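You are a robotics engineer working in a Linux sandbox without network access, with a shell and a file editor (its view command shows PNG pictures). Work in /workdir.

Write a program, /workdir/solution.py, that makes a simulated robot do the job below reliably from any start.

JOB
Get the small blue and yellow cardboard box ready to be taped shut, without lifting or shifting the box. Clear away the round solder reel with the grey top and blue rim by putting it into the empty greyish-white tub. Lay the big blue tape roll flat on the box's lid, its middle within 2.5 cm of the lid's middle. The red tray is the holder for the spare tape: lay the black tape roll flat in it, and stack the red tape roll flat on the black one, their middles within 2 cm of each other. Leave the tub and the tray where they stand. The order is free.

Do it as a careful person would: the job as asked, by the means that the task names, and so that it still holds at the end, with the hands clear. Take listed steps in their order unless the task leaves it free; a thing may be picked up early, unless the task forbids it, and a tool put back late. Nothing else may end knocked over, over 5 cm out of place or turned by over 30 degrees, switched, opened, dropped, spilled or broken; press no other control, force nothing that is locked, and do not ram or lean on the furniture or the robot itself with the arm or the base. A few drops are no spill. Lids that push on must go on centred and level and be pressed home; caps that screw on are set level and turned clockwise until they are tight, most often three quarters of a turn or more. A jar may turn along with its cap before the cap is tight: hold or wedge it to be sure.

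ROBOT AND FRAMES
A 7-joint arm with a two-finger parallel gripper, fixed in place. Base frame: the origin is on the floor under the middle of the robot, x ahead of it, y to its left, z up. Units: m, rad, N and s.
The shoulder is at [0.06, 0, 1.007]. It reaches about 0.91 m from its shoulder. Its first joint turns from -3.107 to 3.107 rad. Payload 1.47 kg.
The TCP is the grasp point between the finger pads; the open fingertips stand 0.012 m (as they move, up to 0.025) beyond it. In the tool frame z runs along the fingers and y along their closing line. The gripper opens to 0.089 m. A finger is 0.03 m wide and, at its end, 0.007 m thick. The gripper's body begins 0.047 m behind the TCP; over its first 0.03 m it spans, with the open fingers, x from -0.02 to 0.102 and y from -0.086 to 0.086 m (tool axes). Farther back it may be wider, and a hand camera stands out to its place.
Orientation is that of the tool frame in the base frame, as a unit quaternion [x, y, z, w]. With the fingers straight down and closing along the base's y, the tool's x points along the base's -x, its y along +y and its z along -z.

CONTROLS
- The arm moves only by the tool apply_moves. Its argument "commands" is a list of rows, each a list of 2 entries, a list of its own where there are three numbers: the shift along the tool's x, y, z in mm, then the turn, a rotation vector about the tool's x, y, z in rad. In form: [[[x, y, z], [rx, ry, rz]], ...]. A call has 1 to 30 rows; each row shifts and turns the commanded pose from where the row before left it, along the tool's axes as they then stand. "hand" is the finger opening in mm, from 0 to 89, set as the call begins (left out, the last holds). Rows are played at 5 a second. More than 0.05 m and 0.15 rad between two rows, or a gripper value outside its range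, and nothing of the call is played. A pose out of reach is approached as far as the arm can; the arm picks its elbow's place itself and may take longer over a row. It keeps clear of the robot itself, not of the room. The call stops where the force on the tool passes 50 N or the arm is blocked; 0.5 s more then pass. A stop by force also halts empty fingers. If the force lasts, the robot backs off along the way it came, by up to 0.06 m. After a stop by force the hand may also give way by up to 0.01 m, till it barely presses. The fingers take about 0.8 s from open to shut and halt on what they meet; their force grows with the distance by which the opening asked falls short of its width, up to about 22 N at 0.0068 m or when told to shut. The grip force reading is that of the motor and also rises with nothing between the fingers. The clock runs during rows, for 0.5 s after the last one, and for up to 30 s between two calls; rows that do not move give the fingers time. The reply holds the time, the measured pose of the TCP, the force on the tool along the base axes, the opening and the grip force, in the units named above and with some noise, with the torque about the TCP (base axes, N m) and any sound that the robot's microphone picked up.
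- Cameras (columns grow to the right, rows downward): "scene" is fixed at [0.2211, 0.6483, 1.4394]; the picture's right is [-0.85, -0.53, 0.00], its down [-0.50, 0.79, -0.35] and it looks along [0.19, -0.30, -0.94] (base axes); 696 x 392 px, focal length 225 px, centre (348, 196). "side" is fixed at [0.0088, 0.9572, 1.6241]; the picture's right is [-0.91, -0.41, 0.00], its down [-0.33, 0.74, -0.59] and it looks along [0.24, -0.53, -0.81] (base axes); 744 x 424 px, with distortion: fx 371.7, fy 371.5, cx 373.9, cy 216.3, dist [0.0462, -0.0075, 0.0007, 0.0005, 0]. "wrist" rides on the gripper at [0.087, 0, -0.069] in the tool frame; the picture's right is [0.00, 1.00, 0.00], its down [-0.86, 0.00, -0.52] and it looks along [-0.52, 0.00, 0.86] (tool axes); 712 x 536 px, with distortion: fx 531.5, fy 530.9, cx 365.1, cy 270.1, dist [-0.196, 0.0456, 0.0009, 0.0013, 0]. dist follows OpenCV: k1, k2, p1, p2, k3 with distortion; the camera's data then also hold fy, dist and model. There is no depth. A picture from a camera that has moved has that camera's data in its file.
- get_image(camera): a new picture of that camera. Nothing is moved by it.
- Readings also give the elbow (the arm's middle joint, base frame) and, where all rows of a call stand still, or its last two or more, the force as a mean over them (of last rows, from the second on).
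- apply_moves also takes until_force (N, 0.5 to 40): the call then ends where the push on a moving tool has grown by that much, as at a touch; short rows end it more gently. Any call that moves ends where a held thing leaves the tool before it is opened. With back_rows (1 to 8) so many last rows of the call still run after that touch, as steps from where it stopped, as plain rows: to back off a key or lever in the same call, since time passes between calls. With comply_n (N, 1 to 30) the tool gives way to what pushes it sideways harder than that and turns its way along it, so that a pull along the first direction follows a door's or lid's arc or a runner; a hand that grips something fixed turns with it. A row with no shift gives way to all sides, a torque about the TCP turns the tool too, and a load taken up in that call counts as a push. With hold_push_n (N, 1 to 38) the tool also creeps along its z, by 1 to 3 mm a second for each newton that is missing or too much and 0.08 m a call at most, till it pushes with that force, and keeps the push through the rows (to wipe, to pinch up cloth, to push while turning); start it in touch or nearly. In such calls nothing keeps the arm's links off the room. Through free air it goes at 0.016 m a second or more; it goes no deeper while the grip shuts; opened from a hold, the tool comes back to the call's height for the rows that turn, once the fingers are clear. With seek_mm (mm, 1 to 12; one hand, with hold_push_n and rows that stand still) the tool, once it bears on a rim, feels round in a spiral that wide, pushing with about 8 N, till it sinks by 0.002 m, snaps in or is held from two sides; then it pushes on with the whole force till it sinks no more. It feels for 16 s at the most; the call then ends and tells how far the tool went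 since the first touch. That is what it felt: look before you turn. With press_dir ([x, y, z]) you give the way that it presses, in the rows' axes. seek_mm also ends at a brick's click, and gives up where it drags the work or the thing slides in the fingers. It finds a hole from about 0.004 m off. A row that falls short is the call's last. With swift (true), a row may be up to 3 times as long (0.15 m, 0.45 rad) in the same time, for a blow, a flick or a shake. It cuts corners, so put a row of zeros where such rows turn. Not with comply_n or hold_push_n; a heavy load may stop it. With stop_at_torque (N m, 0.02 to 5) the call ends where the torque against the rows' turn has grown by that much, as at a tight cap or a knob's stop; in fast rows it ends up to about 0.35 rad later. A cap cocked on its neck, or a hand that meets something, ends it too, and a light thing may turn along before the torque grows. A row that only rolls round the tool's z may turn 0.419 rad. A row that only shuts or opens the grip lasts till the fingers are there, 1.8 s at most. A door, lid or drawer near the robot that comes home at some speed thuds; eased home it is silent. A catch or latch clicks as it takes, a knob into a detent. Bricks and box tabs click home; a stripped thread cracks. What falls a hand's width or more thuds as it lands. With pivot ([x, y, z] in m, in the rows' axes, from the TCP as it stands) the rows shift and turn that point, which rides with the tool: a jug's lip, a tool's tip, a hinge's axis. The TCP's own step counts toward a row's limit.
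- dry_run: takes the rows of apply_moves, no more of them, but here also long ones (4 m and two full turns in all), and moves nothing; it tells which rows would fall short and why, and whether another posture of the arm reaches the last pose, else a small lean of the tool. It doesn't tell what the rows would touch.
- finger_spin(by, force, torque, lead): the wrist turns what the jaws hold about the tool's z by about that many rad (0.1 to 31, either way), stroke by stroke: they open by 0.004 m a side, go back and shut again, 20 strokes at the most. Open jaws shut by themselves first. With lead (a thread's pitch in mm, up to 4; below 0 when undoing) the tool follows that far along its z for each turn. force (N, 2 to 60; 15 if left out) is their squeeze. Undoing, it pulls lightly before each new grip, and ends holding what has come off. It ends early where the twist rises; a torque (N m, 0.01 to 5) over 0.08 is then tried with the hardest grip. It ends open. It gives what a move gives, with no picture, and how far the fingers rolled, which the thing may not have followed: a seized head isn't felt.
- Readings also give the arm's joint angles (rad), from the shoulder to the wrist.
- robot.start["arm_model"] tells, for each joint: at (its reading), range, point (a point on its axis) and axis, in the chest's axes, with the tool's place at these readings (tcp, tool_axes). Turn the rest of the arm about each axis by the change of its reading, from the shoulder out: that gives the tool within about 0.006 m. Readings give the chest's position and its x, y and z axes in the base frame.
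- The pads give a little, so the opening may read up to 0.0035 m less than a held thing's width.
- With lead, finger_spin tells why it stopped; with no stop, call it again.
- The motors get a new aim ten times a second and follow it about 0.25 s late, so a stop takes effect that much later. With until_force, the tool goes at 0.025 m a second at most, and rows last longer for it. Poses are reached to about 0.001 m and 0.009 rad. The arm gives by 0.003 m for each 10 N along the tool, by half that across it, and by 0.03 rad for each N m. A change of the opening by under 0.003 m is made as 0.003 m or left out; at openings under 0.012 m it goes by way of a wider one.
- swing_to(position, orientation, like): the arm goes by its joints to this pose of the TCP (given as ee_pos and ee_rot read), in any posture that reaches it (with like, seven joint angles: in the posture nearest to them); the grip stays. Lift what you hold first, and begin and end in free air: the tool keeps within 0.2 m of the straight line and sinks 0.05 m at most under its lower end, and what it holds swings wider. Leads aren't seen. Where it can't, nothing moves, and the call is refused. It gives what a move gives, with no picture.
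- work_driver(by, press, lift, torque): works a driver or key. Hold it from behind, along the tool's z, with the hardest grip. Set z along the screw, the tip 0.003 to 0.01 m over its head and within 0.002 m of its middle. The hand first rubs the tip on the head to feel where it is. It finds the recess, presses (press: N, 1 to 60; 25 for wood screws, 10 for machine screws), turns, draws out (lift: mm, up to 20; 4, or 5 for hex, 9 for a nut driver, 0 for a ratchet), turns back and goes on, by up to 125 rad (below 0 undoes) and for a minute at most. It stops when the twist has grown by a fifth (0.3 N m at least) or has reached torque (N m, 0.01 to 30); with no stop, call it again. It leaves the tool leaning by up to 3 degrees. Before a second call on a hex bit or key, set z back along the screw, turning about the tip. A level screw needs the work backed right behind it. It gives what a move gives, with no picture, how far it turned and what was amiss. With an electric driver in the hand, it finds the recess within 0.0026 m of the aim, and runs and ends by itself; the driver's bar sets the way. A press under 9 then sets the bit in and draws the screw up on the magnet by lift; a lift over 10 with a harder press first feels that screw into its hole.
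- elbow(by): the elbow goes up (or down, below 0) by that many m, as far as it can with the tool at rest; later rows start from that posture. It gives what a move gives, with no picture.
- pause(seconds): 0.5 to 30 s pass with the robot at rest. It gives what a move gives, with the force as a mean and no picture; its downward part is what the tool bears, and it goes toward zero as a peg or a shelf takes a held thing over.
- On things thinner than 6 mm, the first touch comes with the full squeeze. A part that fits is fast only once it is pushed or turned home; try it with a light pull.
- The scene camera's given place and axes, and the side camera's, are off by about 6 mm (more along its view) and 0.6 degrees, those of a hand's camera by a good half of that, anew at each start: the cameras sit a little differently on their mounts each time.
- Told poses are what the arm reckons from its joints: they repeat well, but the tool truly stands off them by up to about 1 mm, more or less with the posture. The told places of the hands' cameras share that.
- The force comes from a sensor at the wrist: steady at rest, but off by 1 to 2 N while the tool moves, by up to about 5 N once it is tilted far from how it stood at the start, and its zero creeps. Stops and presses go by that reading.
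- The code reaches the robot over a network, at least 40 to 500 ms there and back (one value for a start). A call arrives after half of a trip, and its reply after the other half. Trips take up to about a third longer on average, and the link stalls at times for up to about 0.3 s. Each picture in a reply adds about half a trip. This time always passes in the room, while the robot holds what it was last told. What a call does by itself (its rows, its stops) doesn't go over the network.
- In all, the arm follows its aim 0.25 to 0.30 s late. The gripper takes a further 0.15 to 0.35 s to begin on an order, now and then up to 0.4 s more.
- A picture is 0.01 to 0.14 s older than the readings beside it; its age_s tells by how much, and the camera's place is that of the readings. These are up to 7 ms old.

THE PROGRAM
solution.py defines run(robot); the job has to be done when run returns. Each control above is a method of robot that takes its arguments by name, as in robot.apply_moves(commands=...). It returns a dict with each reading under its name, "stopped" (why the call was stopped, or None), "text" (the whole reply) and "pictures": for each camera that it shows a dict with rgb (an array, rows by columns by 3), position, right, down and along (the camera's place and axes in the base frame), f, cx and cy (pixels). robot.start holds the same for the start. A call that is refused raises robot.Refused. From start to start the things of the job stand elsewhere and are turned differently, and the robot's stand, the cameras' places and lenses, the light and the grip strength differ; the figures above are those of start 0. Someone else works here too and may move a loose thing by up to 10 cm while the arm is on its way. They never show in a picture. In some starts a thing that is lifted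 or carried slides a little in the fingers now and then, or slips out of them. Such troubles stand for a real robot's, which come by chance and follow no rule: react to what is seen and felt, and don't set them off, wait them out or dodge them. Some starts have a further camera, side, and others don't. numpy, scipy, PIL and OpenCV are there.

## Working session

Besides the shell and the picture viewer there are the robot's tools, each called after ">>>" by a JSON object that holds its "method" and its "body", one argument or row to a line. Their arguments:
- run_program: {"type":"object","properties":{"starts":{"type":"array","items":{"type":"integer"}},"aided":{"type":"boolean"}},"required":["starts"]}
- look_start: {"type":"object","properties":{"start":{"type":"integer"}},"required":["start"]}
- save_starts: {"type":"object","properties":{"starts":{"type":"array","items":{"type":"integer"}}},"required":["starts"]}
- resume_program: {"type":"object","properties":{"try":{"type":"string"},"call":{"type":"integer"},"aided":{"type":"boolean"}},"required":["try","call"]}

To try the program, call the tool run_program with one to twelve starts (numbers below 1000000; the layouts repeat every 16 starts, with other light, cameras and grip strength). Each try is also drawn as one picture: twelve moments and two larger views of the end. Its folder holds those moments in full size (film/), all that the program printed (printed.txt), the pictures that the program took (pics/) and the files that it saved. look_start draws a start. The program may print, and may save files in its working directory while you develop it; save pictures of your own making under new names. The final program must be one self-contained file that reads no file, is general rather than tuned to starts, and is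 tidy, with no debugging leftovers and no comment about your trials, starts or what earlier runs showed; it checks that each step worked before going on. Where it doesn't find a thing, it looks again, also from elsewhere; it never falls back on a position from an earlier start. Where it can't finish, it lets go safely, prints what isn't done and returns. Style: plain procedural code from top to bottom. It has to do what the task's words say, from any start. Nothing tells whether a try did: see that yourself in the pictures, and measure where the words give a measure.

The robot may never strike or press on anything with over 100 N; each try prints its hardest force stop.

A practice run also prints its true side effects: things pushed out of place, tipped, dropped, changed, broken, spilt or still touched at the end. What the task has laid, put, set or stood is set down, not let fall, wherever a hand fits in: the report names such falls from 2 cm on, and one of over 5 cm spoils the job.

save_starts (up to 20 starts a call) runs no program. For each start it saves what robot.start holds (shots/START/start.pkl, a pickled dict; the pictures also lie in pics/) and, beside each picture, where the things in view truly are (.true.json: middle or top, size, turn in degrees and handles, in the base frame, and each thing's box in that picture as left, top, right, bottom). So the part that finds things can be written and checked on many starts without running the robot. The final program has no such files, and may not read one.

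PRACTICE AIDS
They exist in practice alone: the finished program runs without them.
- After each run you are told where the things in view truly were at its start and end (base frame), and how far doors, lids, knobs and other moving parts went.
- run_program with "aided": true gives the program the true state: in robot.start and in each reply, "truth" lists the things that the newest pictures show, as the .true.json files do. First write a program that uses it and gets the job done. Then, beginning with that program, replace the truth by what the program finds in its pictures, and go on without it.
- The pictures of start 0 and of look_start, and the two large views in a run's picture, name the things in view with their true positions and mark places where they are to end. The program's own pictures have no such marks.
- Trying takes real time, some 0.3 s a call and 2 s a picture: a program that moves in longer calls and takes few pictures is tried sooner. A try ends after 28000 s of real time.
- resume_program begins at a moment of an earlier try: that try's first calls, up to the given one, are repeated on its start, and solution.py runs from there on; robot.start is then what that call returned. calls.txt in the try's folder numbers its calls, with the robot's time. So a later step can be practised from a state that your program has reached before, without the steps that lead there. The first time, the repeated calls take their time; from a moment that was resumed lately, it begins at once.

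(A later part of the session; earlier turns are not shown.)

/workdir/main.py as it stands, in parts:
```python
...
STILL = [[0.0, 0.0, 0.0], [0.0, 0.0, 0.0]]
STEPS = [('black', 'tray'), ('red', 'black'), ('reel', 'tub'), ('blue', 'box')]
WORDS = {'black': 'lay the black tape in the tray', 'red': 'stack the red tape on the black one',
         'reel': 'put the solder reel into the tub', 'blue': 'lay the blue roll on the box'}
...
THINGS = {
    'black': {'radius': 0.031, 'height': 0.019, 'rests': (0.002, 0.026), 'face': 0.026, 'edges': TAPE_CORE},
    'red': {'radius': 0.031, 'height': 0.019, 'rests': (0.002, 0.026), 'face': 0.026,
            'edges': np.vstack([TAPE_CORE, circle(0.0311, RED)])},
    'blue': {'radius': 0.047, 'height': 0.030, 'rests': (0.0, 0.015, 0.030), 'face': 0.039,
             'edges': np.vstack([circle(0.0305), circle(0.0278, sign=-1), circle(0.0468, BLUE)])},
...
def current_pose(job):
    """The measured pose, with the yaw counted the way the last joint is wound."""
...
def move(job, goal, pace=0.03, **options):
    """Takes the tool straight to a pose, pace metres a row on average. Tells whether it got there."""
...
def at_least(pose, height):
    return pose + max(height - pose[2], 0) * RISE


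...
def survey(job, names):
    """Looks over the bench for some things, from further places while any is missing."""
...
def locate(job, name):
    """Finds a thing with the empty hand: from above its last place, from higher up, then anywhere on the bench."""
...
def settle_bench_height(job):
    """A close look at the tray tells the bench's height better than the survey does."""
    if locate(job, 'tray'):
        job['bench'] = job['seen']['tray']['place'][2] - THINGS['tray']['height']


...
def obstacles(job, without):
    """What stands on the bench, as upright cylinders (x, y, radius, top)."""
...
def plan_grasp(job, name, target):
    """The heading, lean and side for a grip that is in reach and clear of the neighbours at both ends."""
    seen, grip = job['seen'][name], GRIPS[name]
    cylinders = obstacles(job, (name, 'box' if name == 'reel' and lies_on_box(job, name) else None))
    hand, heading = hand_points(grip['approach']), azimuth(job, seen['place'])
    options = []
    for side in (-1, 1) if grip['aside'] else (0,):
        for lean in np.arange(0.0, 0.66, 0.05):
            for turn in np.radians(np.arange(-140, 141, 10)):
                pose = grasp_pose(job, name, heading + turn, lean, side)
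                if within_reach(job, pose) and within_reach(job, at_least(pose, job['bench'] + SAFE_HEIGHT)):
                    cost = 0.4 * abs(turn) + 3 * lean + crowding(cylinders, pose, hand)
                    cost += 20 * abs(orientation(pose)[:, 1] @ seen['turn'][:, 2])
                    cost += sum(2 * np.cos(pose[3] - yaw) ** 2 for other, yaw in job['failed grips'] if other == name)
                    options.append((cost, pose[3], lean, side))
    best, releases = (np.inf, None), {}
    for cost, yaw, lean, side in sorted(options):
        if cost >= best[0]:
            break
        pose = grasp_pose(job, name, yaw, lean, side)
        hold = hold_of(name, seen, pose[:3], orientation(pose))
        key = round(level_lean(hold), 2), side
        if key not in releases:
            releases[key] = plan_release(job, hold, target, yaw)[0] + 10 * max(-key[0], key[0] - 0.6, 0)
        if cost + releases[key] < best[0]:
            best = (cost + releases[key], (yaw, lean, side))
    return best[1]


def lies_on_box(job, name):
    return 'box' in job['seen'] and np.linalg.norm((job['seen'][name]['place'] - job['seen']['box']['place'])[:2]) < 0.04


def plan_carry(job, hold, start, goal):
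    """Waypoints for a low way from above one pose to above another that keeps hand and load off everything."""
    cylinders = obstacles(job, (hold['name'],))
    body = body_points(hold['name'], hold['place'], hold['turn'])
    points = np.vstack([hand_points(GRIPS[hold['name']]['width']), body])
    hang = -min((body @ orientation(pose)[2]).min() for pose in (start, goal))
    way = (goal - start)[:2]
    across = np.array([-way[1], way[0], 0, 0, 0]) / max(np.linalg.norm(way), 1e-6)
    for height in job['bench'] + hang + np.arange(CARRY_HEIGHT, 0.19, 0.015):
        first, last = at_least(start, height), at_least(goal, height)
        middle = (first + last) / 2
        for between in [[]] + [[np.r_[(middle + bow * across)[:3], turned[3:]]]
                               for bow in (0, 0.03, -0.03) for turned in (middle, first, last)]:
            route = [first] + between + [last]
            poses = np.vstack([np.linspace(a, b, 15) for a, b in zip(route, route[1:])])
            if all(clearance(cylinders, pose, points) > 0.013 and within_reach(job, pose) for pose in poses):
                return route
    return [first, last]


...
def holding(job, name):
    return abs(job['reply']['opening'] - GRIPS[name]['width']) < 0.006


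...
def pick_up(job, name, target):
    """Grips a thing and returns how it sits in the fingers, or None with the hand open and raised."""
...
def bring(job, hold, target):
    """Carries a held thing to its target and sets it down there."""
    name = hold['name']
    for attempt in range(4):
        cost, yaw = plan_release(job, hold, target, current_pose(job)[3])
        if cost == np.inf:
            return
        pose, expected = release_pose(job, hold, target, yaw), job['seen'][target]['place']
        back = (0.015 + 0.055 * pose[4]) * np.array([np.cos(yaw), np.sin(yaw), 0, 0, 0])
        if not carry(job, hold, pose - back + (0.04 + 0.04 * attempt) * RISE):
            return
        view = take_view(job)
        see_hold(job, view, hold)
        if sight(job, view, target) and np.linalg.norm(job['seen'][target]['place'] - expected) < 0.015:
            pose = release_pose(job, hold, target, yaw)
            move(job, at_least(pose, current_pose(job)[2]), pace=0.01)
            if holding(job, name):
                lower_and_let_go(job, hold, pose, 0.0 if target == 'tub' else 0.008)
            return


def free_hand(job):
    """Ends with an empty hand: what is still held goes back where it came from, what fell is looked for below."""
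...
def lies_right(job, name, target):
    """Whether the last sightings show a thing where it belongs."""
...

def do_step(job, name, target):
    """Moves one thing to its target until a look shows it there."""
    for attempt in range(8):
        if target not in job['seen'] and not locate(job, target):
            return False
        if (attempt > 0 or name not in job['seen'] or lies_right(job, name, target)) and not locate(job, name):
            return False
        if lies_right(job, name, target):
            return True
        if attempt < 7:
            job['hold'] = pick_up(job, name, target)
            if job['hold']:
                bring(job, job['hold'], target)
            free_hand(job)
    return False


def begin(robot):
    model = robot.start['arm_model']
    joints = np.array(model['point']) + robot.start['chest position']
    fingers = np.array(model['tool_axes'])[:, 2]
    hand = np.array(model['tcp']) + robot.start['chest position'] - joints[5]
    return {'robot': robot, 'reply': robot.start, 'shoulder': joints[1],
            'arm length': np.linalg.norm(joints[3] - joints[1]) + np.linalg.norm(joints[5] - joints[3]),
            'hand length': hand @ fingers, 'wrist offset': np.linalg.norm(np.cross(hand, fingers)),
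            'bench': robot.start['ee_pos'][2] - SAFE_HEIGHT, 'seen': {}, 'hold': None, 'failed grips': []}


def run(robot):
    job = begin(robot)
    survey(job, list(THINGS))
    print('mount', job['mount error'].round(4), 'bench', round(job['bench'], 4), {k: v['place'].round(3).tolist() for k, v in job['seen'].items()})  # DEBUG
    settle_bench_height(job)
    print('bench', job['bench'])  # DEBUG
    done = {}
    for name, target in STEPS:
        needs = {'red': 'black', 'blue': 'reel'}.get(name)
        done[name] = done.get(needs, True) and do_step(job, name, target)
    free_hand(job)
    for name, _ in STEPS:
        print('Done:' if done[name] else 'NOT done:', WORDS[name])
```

>>> {"method": "run_program", "body": {
  "starts": [41,42,43,44,45,46,47,48]
}}

```text
start 41: the program ran to its end; ended at 173 s after 102 calls; force stops 0; side effects: none; picture: runs/008_start41/film.png
truly, at the start (base frame, m): solder reel middle [0.389, 0.53, 0.762], turned 135.0 degrees; white parts tub middle [0.078, 0.689, 0.75], turned 146.0 degrees; blue tape roll middle [0.25, 0.545, 0.735], turned 123.0 degrees; flux paste box middle [0.389, 0.53, 0.735], turned 135.0 degrees; insulating tape middle [0.642, 0.146, 0.729], turned 162.0 degrees; red parts tray top [0.498, 0.412, 0.724], turned 57.0 degrees; insulating tape middle [0.421, 0.317, 0.729], turned -112.0 degrees
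truly, at the end (base frame, m): solder reel middle [0.078, 0.689, 0.736], turned 168.0 degrees; white parts tub middle [0.078, 0.689, 0.75], turned 146.0 degrees; blue tape roll middle [0.388, 0.532, 0.765], turned 110.0 degrees; flux paste box middle [0.389, 0.53, 0.735], turned 135.0 degrees; insulating tape middle [0.498, 0.413, 0.733], turned 161.0 degrees; red parts tray top [0.498, 0.412, 0.724], turned 57.0 degrees; insulating tape middle [0.499, 0.413, 0.752], turned -155.0 degrees; lid middle [0.552, 0.559, 0.863], turned -45.0 degrees; lid middle [0.601, 0.509, 0.863], turned -45.0 degrees; alcohol bottle middle [0.552, 0.559, 0.794], turned -45.0 degrees; glass dish middle [0.493, 0.613, 0.737], turned 135.0 degrees; distilled water bottle middle [0.601, 0.509, 0.794], turned -45.0 degrees; red parts tray middle [0.498, 0.412, 0.729], turned 57.0 degrees; board scrubbing brush middle [0.351, 0.712, 0.728], turned 135.0 degrees; smoky plastic pot middle [0.598, 0.715, 0.745], turned 135.0 degrees; pink knob middle [0.589, 0.724, 0.732], turned 135.0 degrees

start 42: the program ran to its end; ended at 151 s after 102 calls; force stops 0; side effects: none; picture: runs/008_start42/film.png
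truly, at the start (base frame, m): solder reel middle [0.354, 0.495, 0.762], turned 135.0 degrees; white parts tub middle [0.052, 0.625, 0.75], turned -24.0 degrees; blue tape roll middle [0.176, 0.521, 0.735], turned 150.0 degrees; flux paste box middle [0.354, 0.495, 0.735], turned 135.0 degrees; insulating tape middle [0.655, 0.244, 0.729], turned -145.0 degrees; red parts tray top [0.445, 0.38, 0.724], turned 131.0 degrees; insulating tape middle [0.674, 0.373, 0.729], turned 14.0 degrees; board scrubbing brush middle [0.316, 0.677, 0.728], turned 135.0 degrees; lid middle [0.516, 0.523, 0.863], turned -45.0 degrees; red parts tray middle [0.445, 0.38, 0.729], turned 131.0 degrees; scorched short fuse middle [0.351, 0.715, 0.725], turned 143.0 degrees; glass dish middle [0.458, 0.578, 0.737], turned 135.0 degrees; alcohol bottle middle [0.516, 0.523, 0.794], turned -45.0 degrees; lid middle [0.566, 0.474, 0.863], turned -45.0 degrees
truly, at the end (base frame, m): solder reel middle [0.054, 0.625, 0.736], turned 169.0 degrees; white parts tub middle [0.052, 0.625, 0.75], turned -24.0 degrees; blue tape roll middle [0.354, 0.493, 0.765], turned 135.0 degrees; flux paste box middle [0.354, 0.495, 0.735], turned 135.0 degrees; insulating tape middle [0.445, 0.379, 0.733], turned -167.0 degrees; red parts tray top [0.445, 0.38, 0.724], turned 131.0 degrees; insulating tape middle [0.445, 0.379, 0.752], turned -2.0 degrees; lid middle [0.516, 0.523, 0.863], turned -45.0 degrees; lid middle [0.566, 0.474, 0.863], turned -45.0 degrees; alcohol bottle middle [0.516, 0.523, 0.794], turned -45.0 degrees; glass dish middle [0.458, 0.578, 0.737], turned 135.0 degrees; distilled water bottle middle [0.566, 0.474, 0.794], turned -45.0 degrees; red parts tray middle [0.445, 0.38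, 0.729], turned 131.0 degrees; board scrubbing brush middle [0.316, 0.677, 0.728], turned 135.0 degrees; smoky plastic pot middle [0.562, 0.68, 0.745], turned 135.0 degrees; transistor packet middle [0.608, 0.594, 0.728], turned 135.0 degrees

start 43: the program ran to its end; ended at 176 s after 104 calls; force stops 0; side effects: none; picture: runs/008_start43/film.png
truly, at the start (base frame, m): solder reel middle [0.283, 0.495, 0.762], turned 135.0 degrees; white parts tub middle [0.052, 0.779, 0.75], turned 117.0 degrees; blue tape roll middle [0.067, 0.586, 0.735], turned -1.0 degrees; flux paste box middle [0.283, 0.495, 0.735], turned 135.0 degrees; insulating tape middle [0.605, 0.441, 0.729], turned 58.0 degrees; red parts tray top [0.238, 0.365, 0.724], turned 129.0 degrees; insulating tape middle [0.43, 0.383, 0.729], turned 15.0 degrees; lid middle [0.495, 0.474, 0.863], turned -45.0 degrees; lid middle [0.445, 0.523, 0.863], turned -45.0 degrees; distilled water bottle middle [0.495, 0.474, 0.794], turned -45.0 degrees; alcohol bottle middle [0.445, 0.523, 0.794], turned -45.0 degrees; red parts tray middle [0.238, 0.365, 0.729], turned 129.0 degrees; disc thermostat middle [0.658, 0.297, 0.729], turned 135.0 degrees; new short pink fuse middle [0.675, 0.315, 0.727], turned 135.0 degrees; blue spare relay middle [0.695, 0.334, 0.732], turned 135.0 degrees; glass dish middle [0.387, 0.578, 0.737], turned 135.0 degrees
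truly, at the end (base frame, m): solder reel middle [0.053, 0.779, 0.736], turned 165.0 degrees; white parts tub middle [0.052, 0.779, 0.75], turned 117.0 degrees; blue tape roll middle [0.282, 0.494, 0.765], turned -24.0 degrees; flux paste box middle [0.283, 0.495, 0.735], turned 135.0 degrees; insulating tape middle [0.237, 0.365, 0.733], turned 78.0 degrees; red parts tray top [0.238, 0.365, 0.724], turned 129.0 degrees; insulating tape middle [0.237, 0.366, 0.752], turned 47.0 degrees; lid middle [0.445, 0.523, 0.863], turned -45.0 degrees; lid middle [0.495, 0.474, 0.863], turned -45.0 degrees; alcohol bottle middle [0.445, 0.523, 0.794], turned -45.0 degrees; glass dish middle [0.387, 0.578, 0.737], turned 135.0 degrees; red parts tray middle [0.238, 0.365, 0.729], turned 129.0 degrees; distilled water bottle middle [0.495, 0.474, 0.794], turned -45.0 degrees; board scrubbing brush middle [0.245, 0.677, 0.728], turned 135.0 degrees; scorched short fuse middle [0.281, 0.715, 0.725], turned 143.0 degrees; smoky plastic pot middle [0.491, 0.68, 0.745], turned 135.0 degrees
truly, parts that move: wire clip jaw turns from 0 (shut) to 26 (open) degrees: -0 at the start, -0 to -0 on the way, -0 at the end

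start 44: the program ran to its end; ended at 148 s after 101 calls; force stops 0; side effects: none; picture: runs/008_start44/film.png
truly, at the start (base frame, m): solder reel middle [0.354, 0.495, 0.762], turned 135.0 degrees; white parts tub middle [0.076, 0.726, 0.75], turned -12.0 degrees; blue tape roll middle [0.211, 0.45, 0.735], turned 47.0 degrees; flux paste box middle [0.354, 0.495, 0.735], turned 135.0 degrees; insulating tape middle [0.677, 0.13, 0.729], turned 46.0 degrees; red parts tray top [0.39, 0.302, 0.724], turned 43.0 degrees; insulating tape middle [0.575, 0.193, 0.729], turned -8.0 degrees; red parts tray middle [0.39, 0.302, 0.729], turned 43.0 degrees; lid middle [0.516, 0.523, 0.863], turned -45.0 degrees; lid middle [0.566, 0.474, 0.863], turned -45.0 degrees
truly, at the end (base frame, m): solder reel middle [0.075, 0.725, 0.736], turned 167.0 degrees; white parts tub middle [0.076, 0.726, 0.75], turned -12.0 degrees; blue tape roll middle [0.353, 0.495, 0.765], turned 35.0 degrees; flux paste box middle [0.353, 0.495, 0.735], turned 135.0 degrees; insulating tape middle [0.389, 0.303, 0.733], turned 77.0 degrees; red parts tray top [0.39, 0.302, 0.724], turned 43.0 degrees; insulating tape middle [0.389, 0.302, 0.752], turned 14.0 degrees; lid middle [0.516, 0.523, 0.863], turned -45.0 degrees; lid middle [0.566, 0.474, 0.863], turned -45.0 degrees; alcohol bottle middle [0.516, 0.523, 0.794], turned -45.0 degrees; glass dish middle [0.458, 0.578, 0.737], turned 135.0 degrees; distilled water bottle middle [0.566, 0.474, 0.794], turned -45.0 degrees; board scrubbing brush middle [0.316, 0.677, 0.728], turned 135.0 degrees; red parts tray middle [0.39, 0.302, 0.729], turned 43.0 degrees; scorched short fuse middle [0.351, 0.715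, 0.725], turned 143.0 degrees; smoky plastic pot middle [0.562, 0.68, 0.745], turned 135.0 degrees

start 45: the program ran to its end; ended at 180 s after 103 calls; force stops 0; side effects: none; picture: runs/008_start45/film.png
truly, at the start (base frame, m): solder reel middle [0.354, 0.566, 0.762], turned 135.0 degrees; white parts tub middle [0.041, 0.766, 0.75], turned -114.0 degrees; blue tape roll middle [0.228, 0.518, 0.735], turned -75.0 degrees; flux paste box middle [0.354, 0.566, 0.735], turned 135.0 degrees; insulating tape middle [0.636, 0.481, 0.729], turned 178.0 degrees; red parts tray top [0.4, 0.383, 0.724], turned 2.0 degrees; insulating tape middle [0.543, 0.334, 0.729], turned 21.0 degrees; red parts tray middle [0.4, 0.383, 0.729], turned 2.0 degrees; lid middle [0.566, 0.544, 0.863], turned -45.0 degrees; lid middle [0.516, 0.594, 0.863], turned -45.0 degrees; distilled water bottle middle [0.566, 0.544, 0.794], turned -45.0 degrees
truly, at the end (base frame, m): solder reel middle [0.041, 0.766, 0.736], turned 165.0 degrees; white parts tub middle [0.041, 0.767, 0.75], turned -114.0 degrees; blue tape roll middle [0.354, 0.564, 0.765], turned -84.0 degrees; flux paste box middle [0.354, 0.566, 0.735], turned 135.0 degrees; insulating tape middle [0.4, 0.382, 0.733], turned 147.0 degrees; red parts tray top [0.4, 0.383, 0.724], turned 2.0 degrees; insulating tape middle [0.4, 0.382, 0.752], turned 34.0 degrees; lid middle [0.516, 0.594, 0.863], turned -45.0 degrees; lid middle [0.566, 0.544, 0.863], turned -45.0 degrees; alcohol bottle middle [0.516, 0.594, 0.794], turned -45.0 degrees; glass dish middle [0.458, 0.648, 0.737], turned 135.0 degrees; distilled water bottle middle [0.566, 0.544, 0.794], turned -45.0 degrees; board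 scrubbing brush middle [0.316, 0.747, 0.728], turned 135.0 degrees; red parts tray middle [0.4, 0.383, 0.729], turned 2.0 degrees; smoky plastic pot middle [0.562, 0.75, 0.745], turned 135.0 degrees; transistor packet middle [0.608, 0.665, 0.728], turned 135.0 degrees
truly, parts that move: wire clip jaw turns from 0 (shut) to 26 (open) degrees: -0 at the start, -0 to -0 on the way, -0 at the end

start 46: the program ran to its end; ended at 177 s after 119 calls; force stops 0; side effects: none; picture: runs/008_start46/film.png
truly, at the start (base frame, m): solder reel middle [0.354, 0.495, 0.762], turned 135.0 degrees; white parts tub middle [0.044, 0.723, 0.75], turned -171.0 degrees; blue tape roll middle [0.205, 0.467, 0.735], turned -42.0 degrees; flux paste box middle [0.354, 0.495, 0.735], turned 135.0 degrees; insulating tape middle [0.618, 0.375, 0.729], turned 52.0 degrees; red parts tray top [0.395, 0.351, 0.724], turned -132.0 degrees; insulating tape middle [0.552, 0.229, 0.729], turned 34.0 degrees; red parts tray middle [0.395, 0.351, 0.729], turned -132.0 degrees; lid middle [0.566, 0.474, 0.863], turned -45.0 degrees; lid middle [0.516, 0.523, 0.863], turned -45.0 degrees; distilled water bottle middle [0.566, 0.474, 0.794], turned -45.0 degrees; alcohol bottle middle [0.516, 0.523, 0.794], turned -45.0 degrees; disc thermostat middle [0.728, 0.297, 0.729], turned 135.0 degrees
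truly, at the end (base frame, m): solder reel middle [0.043, 0.721, 0.736], turned 104.0 degrees; white parts tub middle [0.044, 0.723, 0.75], turned -171.0 degrees; blue tape roll middle [0.353, 0.494, 0.765], turned -53.0 degrees; flux paste box middle [0.354, 0.495, 0.735], turned 135.0 degrees; insulating tape middle [0.394, 0.35, 0.733], turned 25.0 degrees; red parts tray top [0.395, 0.351, 0.724], turned -132.0 degrees; insulating tape middle [0.394, 0.349, 0.752], turned 59.0 degrees; lid middle [0.516, 0.523, 0.863], turned -45.0 degrees; lid middle [0.566, 0.474, 0.863], turned -45.0 degrees; alcohol bottle middle [0.516, 0.523, 0.794], turned -45.0 degrees; glass dish middle [0.458, 0.578, 0.737], turned 135.0 degrees; distilled water bottle middle [0.566, 0.474, 0.794], turned -45.0 degrees; red parts tray middle [0.395, 0.351, 0.729], turned -132.0 degrees; board scrubbing brush middle [0.316, 0.677, 0.728], turned 135.0 degrees; smoky plastic pot middle [0.562, 0.68, 0.745], turned 135.0 degrees; transistor packet middle [0.608, 0.594, 0.728], turned 135.0 degrees
truly, parts that move: wire clip jaw turns from 0 (shut) to 26 (open) degrees: -0 at the start, -0 to -0 on the way, -0 at the end
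The reel left the fingers. [0.194 0.595 0.825 1.32  0.097] 0.0189 stopped in row 10: the held thing left the tool; the commanded pose is now the measured one

start 47: the program ran to its end; ended at 164 s after 103 calls; force stops 0; side effects: none; picture: runs/008_start47/film.png
truly, at the start (base frame, m): solder reel middle [0.424, 0.495, 0.762], turned 135.0 degrees; white parts tub middle [0.21, 0.711, 0.75], turned 107.0 degrees; blue tape roll middle [0.241, 0.524, 0.735], turned 153.0 degrees; flux paste box middle [0.424, 0.495, 0.735], turned 135.0 degrees; insulating tape middle [0.713, 0.422, 0.729], turned 144.0 degrees; red parts tray top [0.479, 0.356, 0.724], turned 36.0 degrees; insulating tape middle [0.655, 0.066, 0.729], turned 156.0 degrees; lid middle [0.636, 0.474, 0.863], turned -45.0 degrees; red parts tray middle [0.479, 0.356, 0.729], turned 36.0 degrees; lid middle [0.587, 0.523, 0.863], turned -45.0 degrees; distilled water bottle middle [0.636, 0.474, 0.794], turned -45.0 degrees; alcohol bottle middle [0.587, 0.523, 0.794], turned -45.0 degrees
truly, at the end (base frame, m): solder reel middle [0.209, 0.712, 0.736], turned 157.0 degrees; white parts tub middle [0.21, 0.711, 0.75], turned 107.0 degrees; blue tape roll middle [0.425, 0.495, 0.765], turned 137.0 degrees; flux paste box middle [0.424, 0.495, 0.735], turned 135.0 degrees; insulating tape middle [0.481, 0.356, 0.733], turned 101.0 degrees; red parts tray top [0.479, 0.356, 0.724], turned 36.0 degrees; insulating tape middle [0.481, 0.356, 0.752], turned -170.0 degrees; lid middle [0.587, 0.523, 0.863], turned -45.0 degrees; lid middle [0.636, 0.474, 0.863], turned -45.0 degrees; alcohol bottle middle [0.587, 0.523, 0.794], turned -45.0 degrees; glass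 dish middle [0.528, 0.578, 0.737], turned 135.0 degrees; distilled water bottle middle [0.636, 0.474, 0.794], turned -45.0 degrees; red parts tray middle [0.479, 0.356, 0.729], turned 36.0 degrees; board scrubbing brush middle [0.387, 0.677, 0.728], turned 135.0 degrees; smoky plastic pot middle [0.633, 0.68, 0.745], turned 135.0 degrees; transistor packet middle [0.679, 0.594, 0.728], turned 135.0 degrees

start 48: the program ran to its end; ended at 152 s after 101 calls; force stops 0; side effects: none; picture: runs/008_start48/film.png
truly, at the start (base frame, m): solder reel middle [0.424, 0.495, 0.762], turned 135.0 degrees; white parts tub middle [0.169, 0.8, 0.75], turned 77.0 degrees; blue tape roll middle [0.207, 0.52, 0.735], turned 48.0 degrees; flux paste box middle [0.424, 0.495, 0.735], turned 135.0 degrees; insulating tape middle [0.609, 0.118, 0.729], turned 82.0 degrees; red parts tray top [0.494, 0.316, 0.724], turned 102.0 degrees; insulating tape middle [0.701, 0.176, 0.729], turned 105.0 degrees
truly, at the end (base frame, m): solder reel middle [0.167, 0.8, 0.736], turned 162.0 degrees; white parts tub middle [0.169, 0.8, 0.75], turned 77.0 degrees; blue tape roll middle [0.422, 0.495, 0.765], turned 28.0 degrees; flux paste box middle [0.424, 0.495, 0.735], turned 135.0 degrees; insulating tape middle [0.494, 0.317, 0.733], turned 107.0 degrees; red parts tray top [0.494, 0.316, 0.724], turned 102.0 degrees; insulating tape middle [0.495, 0.317, 0.752], turned 126.0 degrees; lid middle [0.587, 0.523, 0.863], turned -45.0 degrees; lid middle [0.636, 0.474, 0.863], turned -45.0 degrees; alcohol bottle middle [0.587, 0.523, 0.794], turned -45.0 degrees; glass dish middle [0.528, 0.578, 0.737], turned 135.0 degrees; distilled water bottle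 middle [0.636, 0.474, 0.794], turned -45.0 degrees; board scrubbing brush middle [0.387, 0.677, 0.728], turned 135.0 degrees; red parts tray middle [0.494, 0.316, 0.729], turned 102.0 degrees; scorched short fuse middle [0.422, 0.715, 0.725], turned 143.0 degrees; smoky plastic pot middle [0.633, 0.68, 0.745], turned 135.0 degrees
truly, parts that move: wire clip jaw turns from 0 (shut) to 26 (open) degrees: -0 at the start, -0 to -0 on the way, -0 at the end
```

```bash
cd /workdir && grep -n "" runs/008_start46/dbg.txt | sed -n '22,48p' | cut -c1-170 | sed 's/array//g'; ls runs/008_start46/pics | grep png | tr '\n' ' '
```

```text
22:[51 86.0] !! stopped in row 10: the force on the tool changed by as much as was asked; the commanded pose now lies on the row's line, as far along as the tool got [-0.
23:[51 86.0]   lowered [-0.1  0.2  0.1] [-0.1, 0.2, 0.5] 0.0605 stopped in row 10: the force on the tool changed by as much as was asked; the commanded pose now lies on t
24:[57 93.1]   sight red: (([0.3922, 0.3473, 0.762 ]), ([0., 0., 1.]), 0.92, 1.0)
25:[57 93.1]   plan reel: [1.04 0.1  0.  ] clear 0.023
26:[62 98.4]   sight reel: (([0.353 , 0.4934, 0.7742]), ([0., 0., 1.]), 0.97, 1.0)
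27:[65 102.0]   sight reel: (([0.3533, 0.4939, 0.7744]), ([0., 0., 1.]), 0.93, 1.0)
28:[67 105.0]   carry [0.352 0.491 0.802 1.03  0.099]
29:[68 105.9]   carry [0.045 0.694 0.844 1.593 0.099]
30:[69 108.6] !! stopped in row 10: the held thing left the tool; the commanded pose is now the measured one [-0.3, -0.1, 0.0] 0.0189 []
31:[69 108.6] The reel left the fingers. [0.194 0.595 0.825 1.32  0.097] 0.0189 stopped in row 10: the held thing left the tool; the commanded pose is now the measured on
32:[73 113.0]   sight reel: (([0.29  , 0.5651, 0.7445]), ([0., 0., 1.]), 0.98, 1.0)
33:[73 113.0]   plan reel: [2.23 0.1  0.  ] clear 0.033
34:[78 119.9]   sight reel: (([0.2916, 0.5659, 0.7441]), ([0., 0., 1.]), 0.96, 1.0)
35:[81 123.4]   sight reel: (([0.2914, 0.5663, 0.7441]), ([0., 0., 1.]), 0.96, 1.0)
36:[83 126.3]   carry [0.293 0.564 0.802 2.239 0.096]
37:[84 127.6]   carry [0.045 0.694 0.844 1.593 0.101]
38:[86 131.2]   hold reel: [0.002  0.     0.0142] [ 0.1  -0.   -0.99] (0.95, 0.8) 0.0563
39:[86 131.2]   sight tub: (([0.0439, 0.7212, 0.7798]), ([0., 0., 1.]), 0.96, 0.69)
40:[89 136.8]   lowered [-0.8 -0.2  0. ] [-0.1, -0.1, -1.2] 0.0563 None
41:[95 143.4]   sight reel: (([0.0426, 0.7188, 0.7478]), ([0., 0., 1.]), 0.91, 1.0)
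42:[95 143.4]   plan blue: [ 1.27  0.   -1.  ] clear 0.033
43:[100 151.6]   sight blue: (([0.2049, 0.465 , 0.7499]), ([0., 0., 1.]), 0.98, 0.91)
44:[103 155.9]   sight blue: (([0.2054, 0.4661, 0.7502]), ([0., 0., 1.]), 0.88, 0.6)
45:[105 158.8]   carry [ 0.239  0.455  0.798  1.273 -0.001]
46:[106 160.1]   carry [ 0.373  0.459  0.821  1.035 -0.001]
47:[108 162.2]   hold blue: [-0.0003 -0.0349  0.0035] [ 0.01 -0.   -1.  ] (0.85, 0.53) 0.0237
48:[108 162.2]   sight box: (([0.3533, 0.4934, 0.749 ]), ([0., 0., 1.]), 0.97, 0.49)
000_scene.png 000_side.png 000_wrist.png 005_wrist.png 007_wrist.png 010_wrist.png 012_wrist.png 015_wrist.png 021_wrist.png 024_wrist.png 032_wrist.png 043_wrist.png 049_wrist.png 053_wrist.png 059_wrist.png 071_wrist.png 077_wrist.png 080_wrist.png 090_wrist.png 096_wrist.png 099_wrist.png 106_wrist.png 116_wrist.png 122_wrist.png 126_wrist.png 131_wrist.png 142_wrist.png 
```

View /workdir/runs/008_start46/film.png

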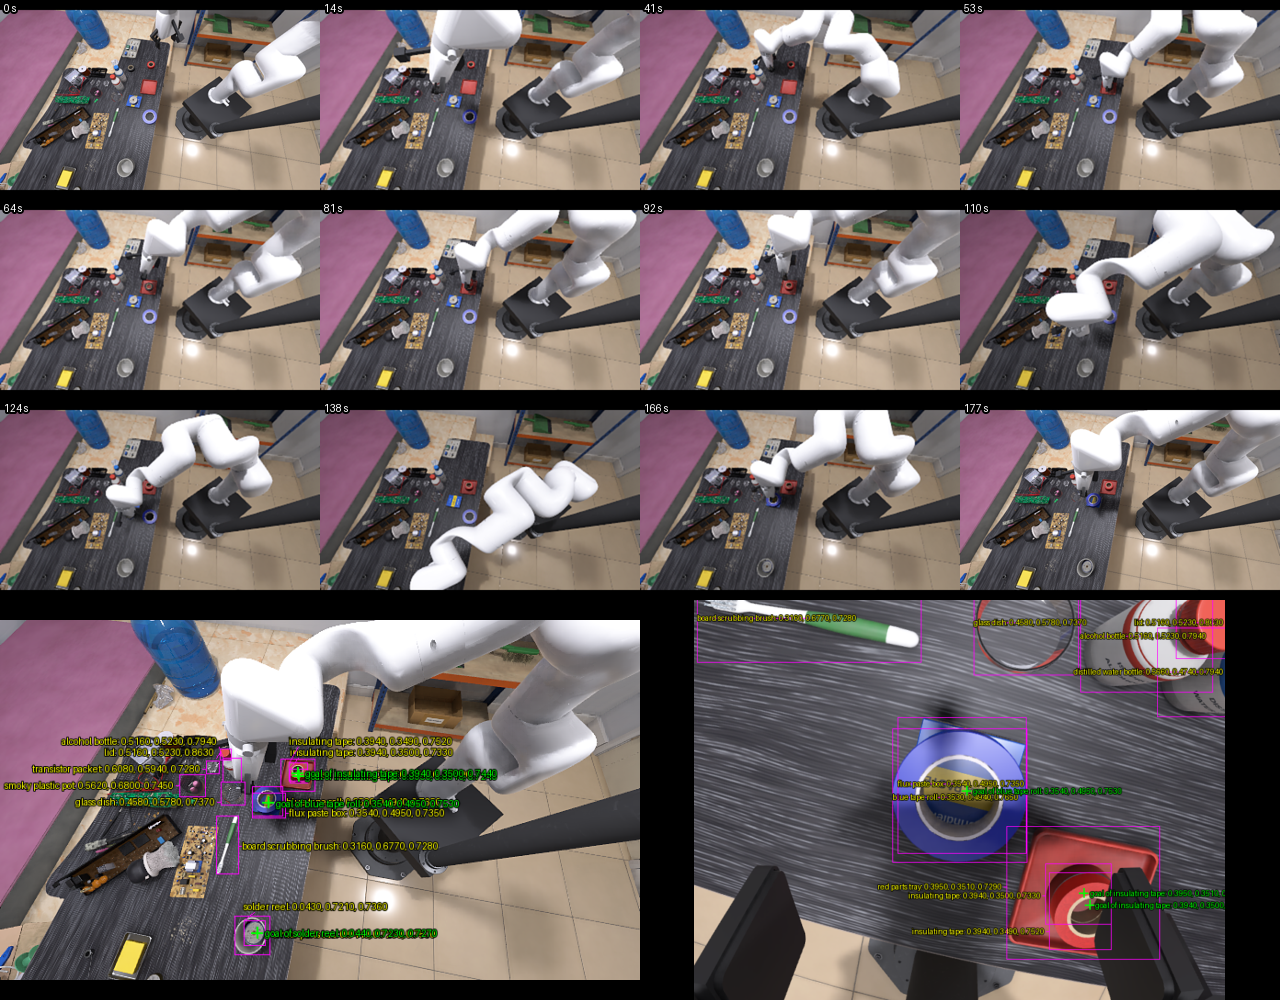

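```bash
cd /workdir && cp main.py tmp/main_v1.py && python - <<'E'
s=open('main.py').read()
a=s.index("def do_step(job, name, target):")
b=s.index("def begin(robot):")
s=s[:a]+'''def is_done(job, name, target):
    return name in job['seen'] and target in job['seen'] and lies_right(job, name, target)


def is_ready(job, target):
    """Whether a target can take its thing: the black tape has to be in the tray, and the lid has to be clear."""
    if target == 'black':
        return is_done(job, 'black', 'tray')
    return target != 'box' or not lies_on(job, 'reel', 'box')


def do_step(job, name, target):
    """Moves one thing to its target until a look shows it there. Tells whether it had to be handled."""
    handled = False
    if lies_on(job, 'red', name) and is_done(job, name, target):
        return handled
    for attempt in range(7):
        if not is_ready(job, target) or (target not in job['seen'] and not locate(job, target)):
            break
        if (handled or name not in job['seen'] or lies_right(job, name, target)) and not locate(job, name):
            break
        if lies_right(job, name, target) or attempt == 6:
            break
        job['hold'], handled = pick_up(job, name, target), True
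        if job['hold']:
            bring(job, job['hold'], target)
        free_hand(job)
    return handled


'''+s[b:]
a=s.index("def run(robot):")
s=s[:a]+'''def run(robot):
    job = begin(robot)
    try:
        survey(job, list(THINGS))
        print('mount', job['mount error'].round(4), 'bench', round(job['bench'], 4), {k: v['place'].round(3).tolist() for k, v in job['seen'].items()})  # DEBUG
        settle_bench_height(job)
        for _ in range(3):
            if not any([do_step(job, name, target) for name, target in STEPS]):
                break
    except robot.Refused as refusal:
        print('The robot refused a call:', refusal)
    free_hand(job)
    for name, target in STEPS:
        print('Done:' if is_done(job, name, target) else 'NOT done:', WORDS[name])
'''
a=s.index("def lies_on_box(job, name):")
b=s.index("def plan_carry(")
s=s[:a]+'''def lies_on(job, upper, lower):
    if upper not in job['seen'] or lower not in job['seen']:
        return False
    apart = job['seen'][upper]['place'] - job['seen'][lower]['place']
    return np.linalg.norm(apart[:2]) < THINGS[lower]['radius'] + 0.01 and apart[2] > 0.01


'''+s[b:]
s=s.replace("""    cylinders = obstacles(job, (name, 'box' if name == 'reel' and lies_on_box(job, name) else None))
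""","""    cylinders = obstacles(job, (name, 'box' if name == 'reel' and lies_on(job, name, 'box') else None))
""")
s=s.replace("""            move(job, at_least(pose, current_pose(job)[2]), pace=0.01)
            if holding(job, name):
""","""            move(job, at_least(pose, current_pose(job)[2]), pace=0.01)
            if holding(job, name) and is_ready(job, target):
""")
open('main.py','w').write(s)
E
cat > dev.py <<'E'


DROP = __DROP__
_run, _begin, _carry = run, begin, carry
_S = {'job': None, 'carry': None, 'dropped': {}, 'truth': {}}
def begin(robot):
    _S['job'] = _begin(robot); return _S['job']
def carry(job, hold, goal):
    _S['carry'] = (hold['name'], current_pose(job), goal)
    try: return _carry(job, hold, goal)
    finally: _S['carry'] = None
def run(robot):
    import builtins, traceback
    global print
    f = open('dbg.txt', 'w'); n = [0]; t = [0]
    rng = np.random.default_rng(int(robot.start['pictures']['wrist']['rgb'].sum()))
    share = {k: rng.uniform(*v) for k, v in DROP.items()}
    def raw(k, **a):
        r = getattr(robot, k)(**a); n[0] += 1; t[0] = r.get('t', t[0]); return r
    class P:
        start = robot.start; Refused = robot.Refused
        def __getattr__(s, k):
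            def call(**a):
                c = _S['carry']
                if k == 'apply_moves' and c and c[0] in share and c[0] not in _S['dropped']:
                    rep = _S['job']['reply']; p = np.array(rep['ee_pos']); R = Rotation.from_quat(rep['ee_rot']).as_matrix()
                    total = np.linalg.norm((c[2] - c[1])[:2]); want = share[c[0]]
                    for i, (sh, tu) in enumerate(a['commands']):
                        q = p + R @ np.array(sh) / 1000
                        prog = lambda x: np.linalg.norm(x[:2] - c[1][:2]) - want if want > 0 else -want - np.linalg.norm(x[:2] - c[2][:2])
                        if prog(q) > 0 and np.linalg.norm((q - p)[:2]) > 0.001:
                            u = np.clip(-prog(p) / (prog(q) - prog(p) + 1e-9), 0, 1)
                            rows = a['commands'][:i] + [[(np.array(sh) * u).tolist(), (np.array(tu) * u).tolist()]]
                            raw('apply_moves', commands=rows)
                            raw('apply_moves', commands=[STILL, STILL], hand=min(89, 1000 * rep['opening'] + 14))
                            r = dict(raw('apply_moves', commands=[STILL], hand=0)); r['stopped'] = 'dropped on purpose'
                            _S['dropped'][c[0]] = True
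                            return r
                        p, R = q, R @ Rotation.from_rotvec(tu).as_matrix()
                r = raw(k, **a)
                if r.get('stopped') and 'as much as was asked' not in r['stopped'] or 'sound' in r['text'] or 'heard' in r['text'] or 'short' in r['text']:
                    builtins.print(f'[{n[0]} {t[0]}] !!', str(r.get('stopped'))[:60], r.get('contact_force'), r.get('opening'), [l[:100] for l in r['text'].split('\n') if 'sound' in l or 'heard' in l or 'short' in l], file=f)
                return r
            return call
    def print(*a):
        builtins.print(f'[{n[0]} {t[0]}]', *[str(x).replace('array', '')[:400].split('; the commanded')[0] for x in a], file=f); f.flush()
        if str(a[0]).startswith(('NOT', 'The')): builtins.print(*a[:2] if a[0].startswith('NOT') else a[:1])
    np.set_printoptions(suppress=True, legacy='1.25')
    try: _run(P())
    except Exception: builtins.print(traceback.format_exc(), file=f); f.flush(); raise
E
cat > mk.sh <<'E'
#!/bin/bash
D=${1:-'{}'}
(cat main.py; sed "s/__DROP__/$D/" dev.py) > solution.py
python -c "import ast;ast.parse(open('solution.py').read())"
E
chmod +x mk.sh; ./mk.sh "{'black':(-0.085,-0.03),'red':(-0.07,-0.02),'reel':(0.025,0.07),'blue':(-0.09,-0.03)}"; tail -5 solution.py | head -2
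```

```text
        builtins.print(f'[{n[0]} {t[0]}]', *[str(x).replace('array', '')[:400].split('; the commanded')[0] for x in a], file=f); f.flush()
        if str(a[0]).startswith(('NOT', 'The')): builtins.print(*a[:2] if a[0].startswith('NOT') else a[:1])
```

>>> {"method": "run_program", "body": {
  "starts": [49,50,51,52],
  "aided": true
}}

```text
start 49: the program ran to its end; ended at 370 s after 200 calls; force stops 0; side effects: none; picture: runs/009_start49/film.png
truly, at the start (base frame, m): solder reel middle [0.389, 0.46, 0.762], turned 135.0 degrees; white parts tub middle [0.326, 0.556, 0.75], turned 170.0 degrees; blue tape roll middle [0.213, 0.473, 0.735], turned -130.0 degrees; flux paste box middle [0.389, 0.46, 0.735], turned 135.0 degrees; insulating tape middle [0.716, 0.142, 0.729], turned 8.0 degrees; red parts tray top [0.518, 0.335, 0.724], turned 17.0 degrees; insulating tape middle [0.718, 0.353, 0.729], turned -161.0 degrees; lid middle [0.552, 0.488, 0.863], turned -45.0 degrees; lid middle [0.601, 0.438, 0.863], turned -45.0 degrees; alcohol bottle middle [0.552, 0.488, 0.794], turned -45.0 degrees; distilled water bottle middle [0.601, 0.438, 0.794], turned -45.0 degrees; red parts tray middle [0.518, 0.335, 0.729], turned 17.0 degrees; glass dish middle [0.493, 0.542, 0.737], turned 135.0 degrees
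truly, at the end (base frame, m): solder reel middle [0.345, 0.522, 0.749], turned -164.0 degrees; white parts tub middle [0.314, 0.576, 0.75], turned 170.0 degrees; blue tape roll middle [0.387, 0.459, 0.765], turned -82.0 degrees; flux paste box middle [0.389, 0.46, 0.735], turned 135.0 degrees; insulating tape middle [0.516, 0.333, 0.733], turned -84.0 degrees; red parts tray top [0.517, 0.335, 0.724], turned 17.0 degrees; insulating tape middle [0.518, 0.323, 0.752], turned -168.0 degrees; lid middle [0.552, 0.488, 0.863], turned -45.0 degrees; lid middle [0.601, 0.438, 0.863], turned -45.0 degrees; alcohol bottle middle [0.552, 0.488, 0.794], turned -45.0 degrees; glass dish middle [0.493, 0.542, 0.737], turned 135.0 degrees; distilled water bottle middle [0.601, 0.438, 0.794], turned -45.0 degrees; board scrubbing brush middle [0.351, 0.641, 0.728], turned 135.0 degrees; red parts tray middle [0.517, 0.335, 0.729], turned 17.0 degrees; smoky plastic pot middle [0.598, 0.644, 0.745], turned 135.0 degrees; transistor packet middle [0.643, 0.559, 0.728], turned 135.0 degrees
truly, parts that move: wire clip jaw turns from 0 (shut) to 26 (open) degrees: -0 at the start, -0 to -0 on the way, -0 at the end
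The black left the fingers.
The red left the fingers.
The reel left the fingers.
The blue left the fingers.
NOT done: put the solder reel into the tub

start 50: the program ran to its end; ended at 785 s after 499 calls; force stops 0; side effects: none; picture: runs/009_start50/film.png
truly, at the start (base frame, m): solder reel middle [0.354, 0.566, 0.762], turned 135.0 degrees; white parts tub middle [0.083, 0.752, 0.75], turned 105.0 degrees; blue tape roll middle [0.268, 0.647, 0.735], turned 55.0 degrees; flux paste box middle [0.354, 0.566, 0.735], turned 135.0 degrees; insulating tape middle [0.701, 0.231, 0.729], turned -60.0 degrees; red parts tray top [0.402, 0.425, 0.724], turned 39.0 degrees; insulating tape middle [0.648, 0.095, 0.729], turned 32.0 degrees
truly, at the end (base frame, m): solder reel middle [0.083, 0.752, 0.736], turned 94.0 degrees; white parts tub middle [0.082, 0.752, 0.75], turned 105.0 degrees; blue tape roll middle [0.351, 0.567, 0.765], turned 112.0 degrees; flux paste box middle [0.352, 0.567, 0.735], turned 134.0 degrees; insulating tape middle [0.398, 0.431, 0.733], turned 7.0 degrees; red parts tray top [0.373, 0.429, 0.724], turned 52.0 degrees; insulating tape middle [0.648, 0.095, 0.729], turned 32.0 degrees; lid middle [0.516, 0.594, 0.863], turned -45.0 degrees; lid middle [0.566, 0.544, 0.863], turned -45.0 degrees; alcohol bottle middle [0.516, 0.594, 0.794], turned -45.0 degrees; glass dish middle [0.458, 0.648, 0.737], turned 135.0 degrees; red parts tray middle [0.373, 0.429, 0.729], turned 52.0 degrees; distilled water bottle middle [0.566, 0.544, 0.794], turned -45.0 degrees; board scrubbing brush middle [0.316, 0.747, 0.728], turned 135.0 degrees; smoky plastic pot middle [0.562, 0.75, 0.745], turned 135.0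 degrees; wire clip jaw middle [0.521, 0.783, 0.726], turned to -0.0 degrees (shut 0.0, open 26.0)
truly, parts that move: wire clip jaw turns from 0 (shut) to 26 (open) degrees: -0 at the start, -0 to -0 on the way, -0 at the end
The black left the fingers.
The reel left the fingers.
The blue left the fingers.
NOT done: lay the black tape in the tray
NOT done: stack the red tape on the black one

start 51: the program ran to its end; ended at 399 s after 239 calls; force stops 0; side effects: black tape tipped; red tape tipped; picture: runs/009_start51/film.png
truly, at the start (base frame, m): solder reel middle [0.318, 0.46, 0.762], turned 135.0 degrees; white parts tub middle [0.074, 0.753, 0.75], turned 112.0 degrees; blue tape roll middle [0.129, 0.594, 0.735], turned 38.0 degrees; flux paste box middle [0.318, 0.46, 0.735], turned 135.0 degrees; insulating tape middle [0.626, 0.112, 0.729], turned 15.0 degrees; red parts tray top [0.409, 0.362, 0.724], turned -152.0 degrees; insulating tape middle [0.501, 0.218, 0.729], turned 176.0 degrees
truly, at the end (base frame, m): solder reel middle [0.244, 0.535, 0.732], turned -52.0 degrees; white parts tub middle [0.074, 0.753, 0.75], turned 112.0 degrees; blue tape roll middle [0.319, 0.459, 0.765], turned 37.0 degrees; flux paste box middle [0.318, 0.459, 0.735], turned 135.0 degrees; insulating tape middle [0.408, 0.363, 0.733], turned 31.0 degrees; red parts tray top [0.409, 0.362, 0.724], turned -152.0 degrees; insulating tape middle [0.407, 0.362, 0.752], turned -90.0 degrees; lid middle [0.481, 0.488, 0.863], turned -45.0 degrees; lid middle [0.53, 0.438, 0.863], turned -45.0 degrees; alcohol bottle middle [0.481, 0.488, 0.794], turned -45.0 degrees; glass dish middle [0.422, 0.542, 0.737], turned 135.0 degrees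; red parts tray middle [0.409, 0.362, 0.729], turned -152.0 degrees; distilled water bottle middle [0.53, 0.438, 0.794], turned -45.0 degrees; board scrubbing brush middle [0.281, 0.641, 0.728], turned 135.0 degrees; smoky plastic pot middle [0.527, 0.644, 0.745], turned 135.0 degrees; transistor packet middle [0.573, 0.559, 0.728], turned 135.0 degrees
truly, parts that move: wire clip jaw turns from 0 (shut) to 26 (open) degrees: -0 at the start, -0 to -0 on the way, -0 at the end
The black left the fingers.
The red left the fingers.
The reel left the fingers.
The blue left the fingers.
NOT done: put the solder reel into the tub

start 52: the program ran to its end; ended at 485 s after 385 calls; force stops 0; side effects: reject tray was pushed out of place; picture: runs/009_start52/film.png
truly, at the start (base frame, m): solder reel middle [0.354, 0.566, 0.762], turned 135.0 degrees; white parts tub middle [0.071, 0.808, 0.75], turned 61.0 degrees; blue tape roll middle [0.088, 0.652, 0.735], turned -33.0 degrees; flux paste box middle [0.354, 0.566, 0.735], turned 135.0 degrees; insulating tape middle [0.614, 0.461, 0.729], turned 128.0 degrees; red parts tray top [0.397, 0.385, 0.724], turned -148.0 degrees; insulating tape middle [0.558, 0.226, 0.729], turned 88.0 degrees; lid middle [0.566, 0.544, 0.863], turned -45.0 degrees; red parts tray middle [0.397, 0.385, 0.729], turned -148.0 degrees; lid middle [0.516, 0.594, 0.863], turned -45.0 degrees; distilled water bottle middle [0.566, 0.544, 0.794], turned -45.0 degrees; alcohol bottle middle [0.516, 0.594, 0.794], turned -45.0 degrees
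truly, at the end (base frame, m): solder reel middle [0.308, 0.598, 0.749], turned 86.0 degrees; white parts tub middle [0.071, 0.808, 0.75], turned 61.0 degrees; blue tape roll middle [0.088, 0.652, 0.735], turned -33.0 degrees; flux paste box middle [0.355, 0.564, 0.735], turned 136.0 degrees; insulating tape middle [0.39, 0.383, 0.733], turned 50.0 degrees; red parts tray top [0.383, 0.407, 0.724], turned 138.0 degrees; insulating tape middle [0.391, 0.382, 0.752], turned 27.0 degrees; board scrubbing brush middle [0.316, 0.747, 0.728], turned 135.0 degrees; scorched short fuse middle [0.351, 0.786, 0.725], turned 143.0 degrees; yellow power board middle [0.329, 0.856, 0.736], turned 143.0 degrees; red parts tray middle [0.383, 0.407, 0.729], turned 138.0 degrees; glass dish middle [0.458, 0.648, 0.737], turned 135.0 degrees
The black left the fingers.
The red left the fingers.
The reel left the fingers.
NOT done: put the solder reel into the tub
NOT done: lay the blue roll on the box
```

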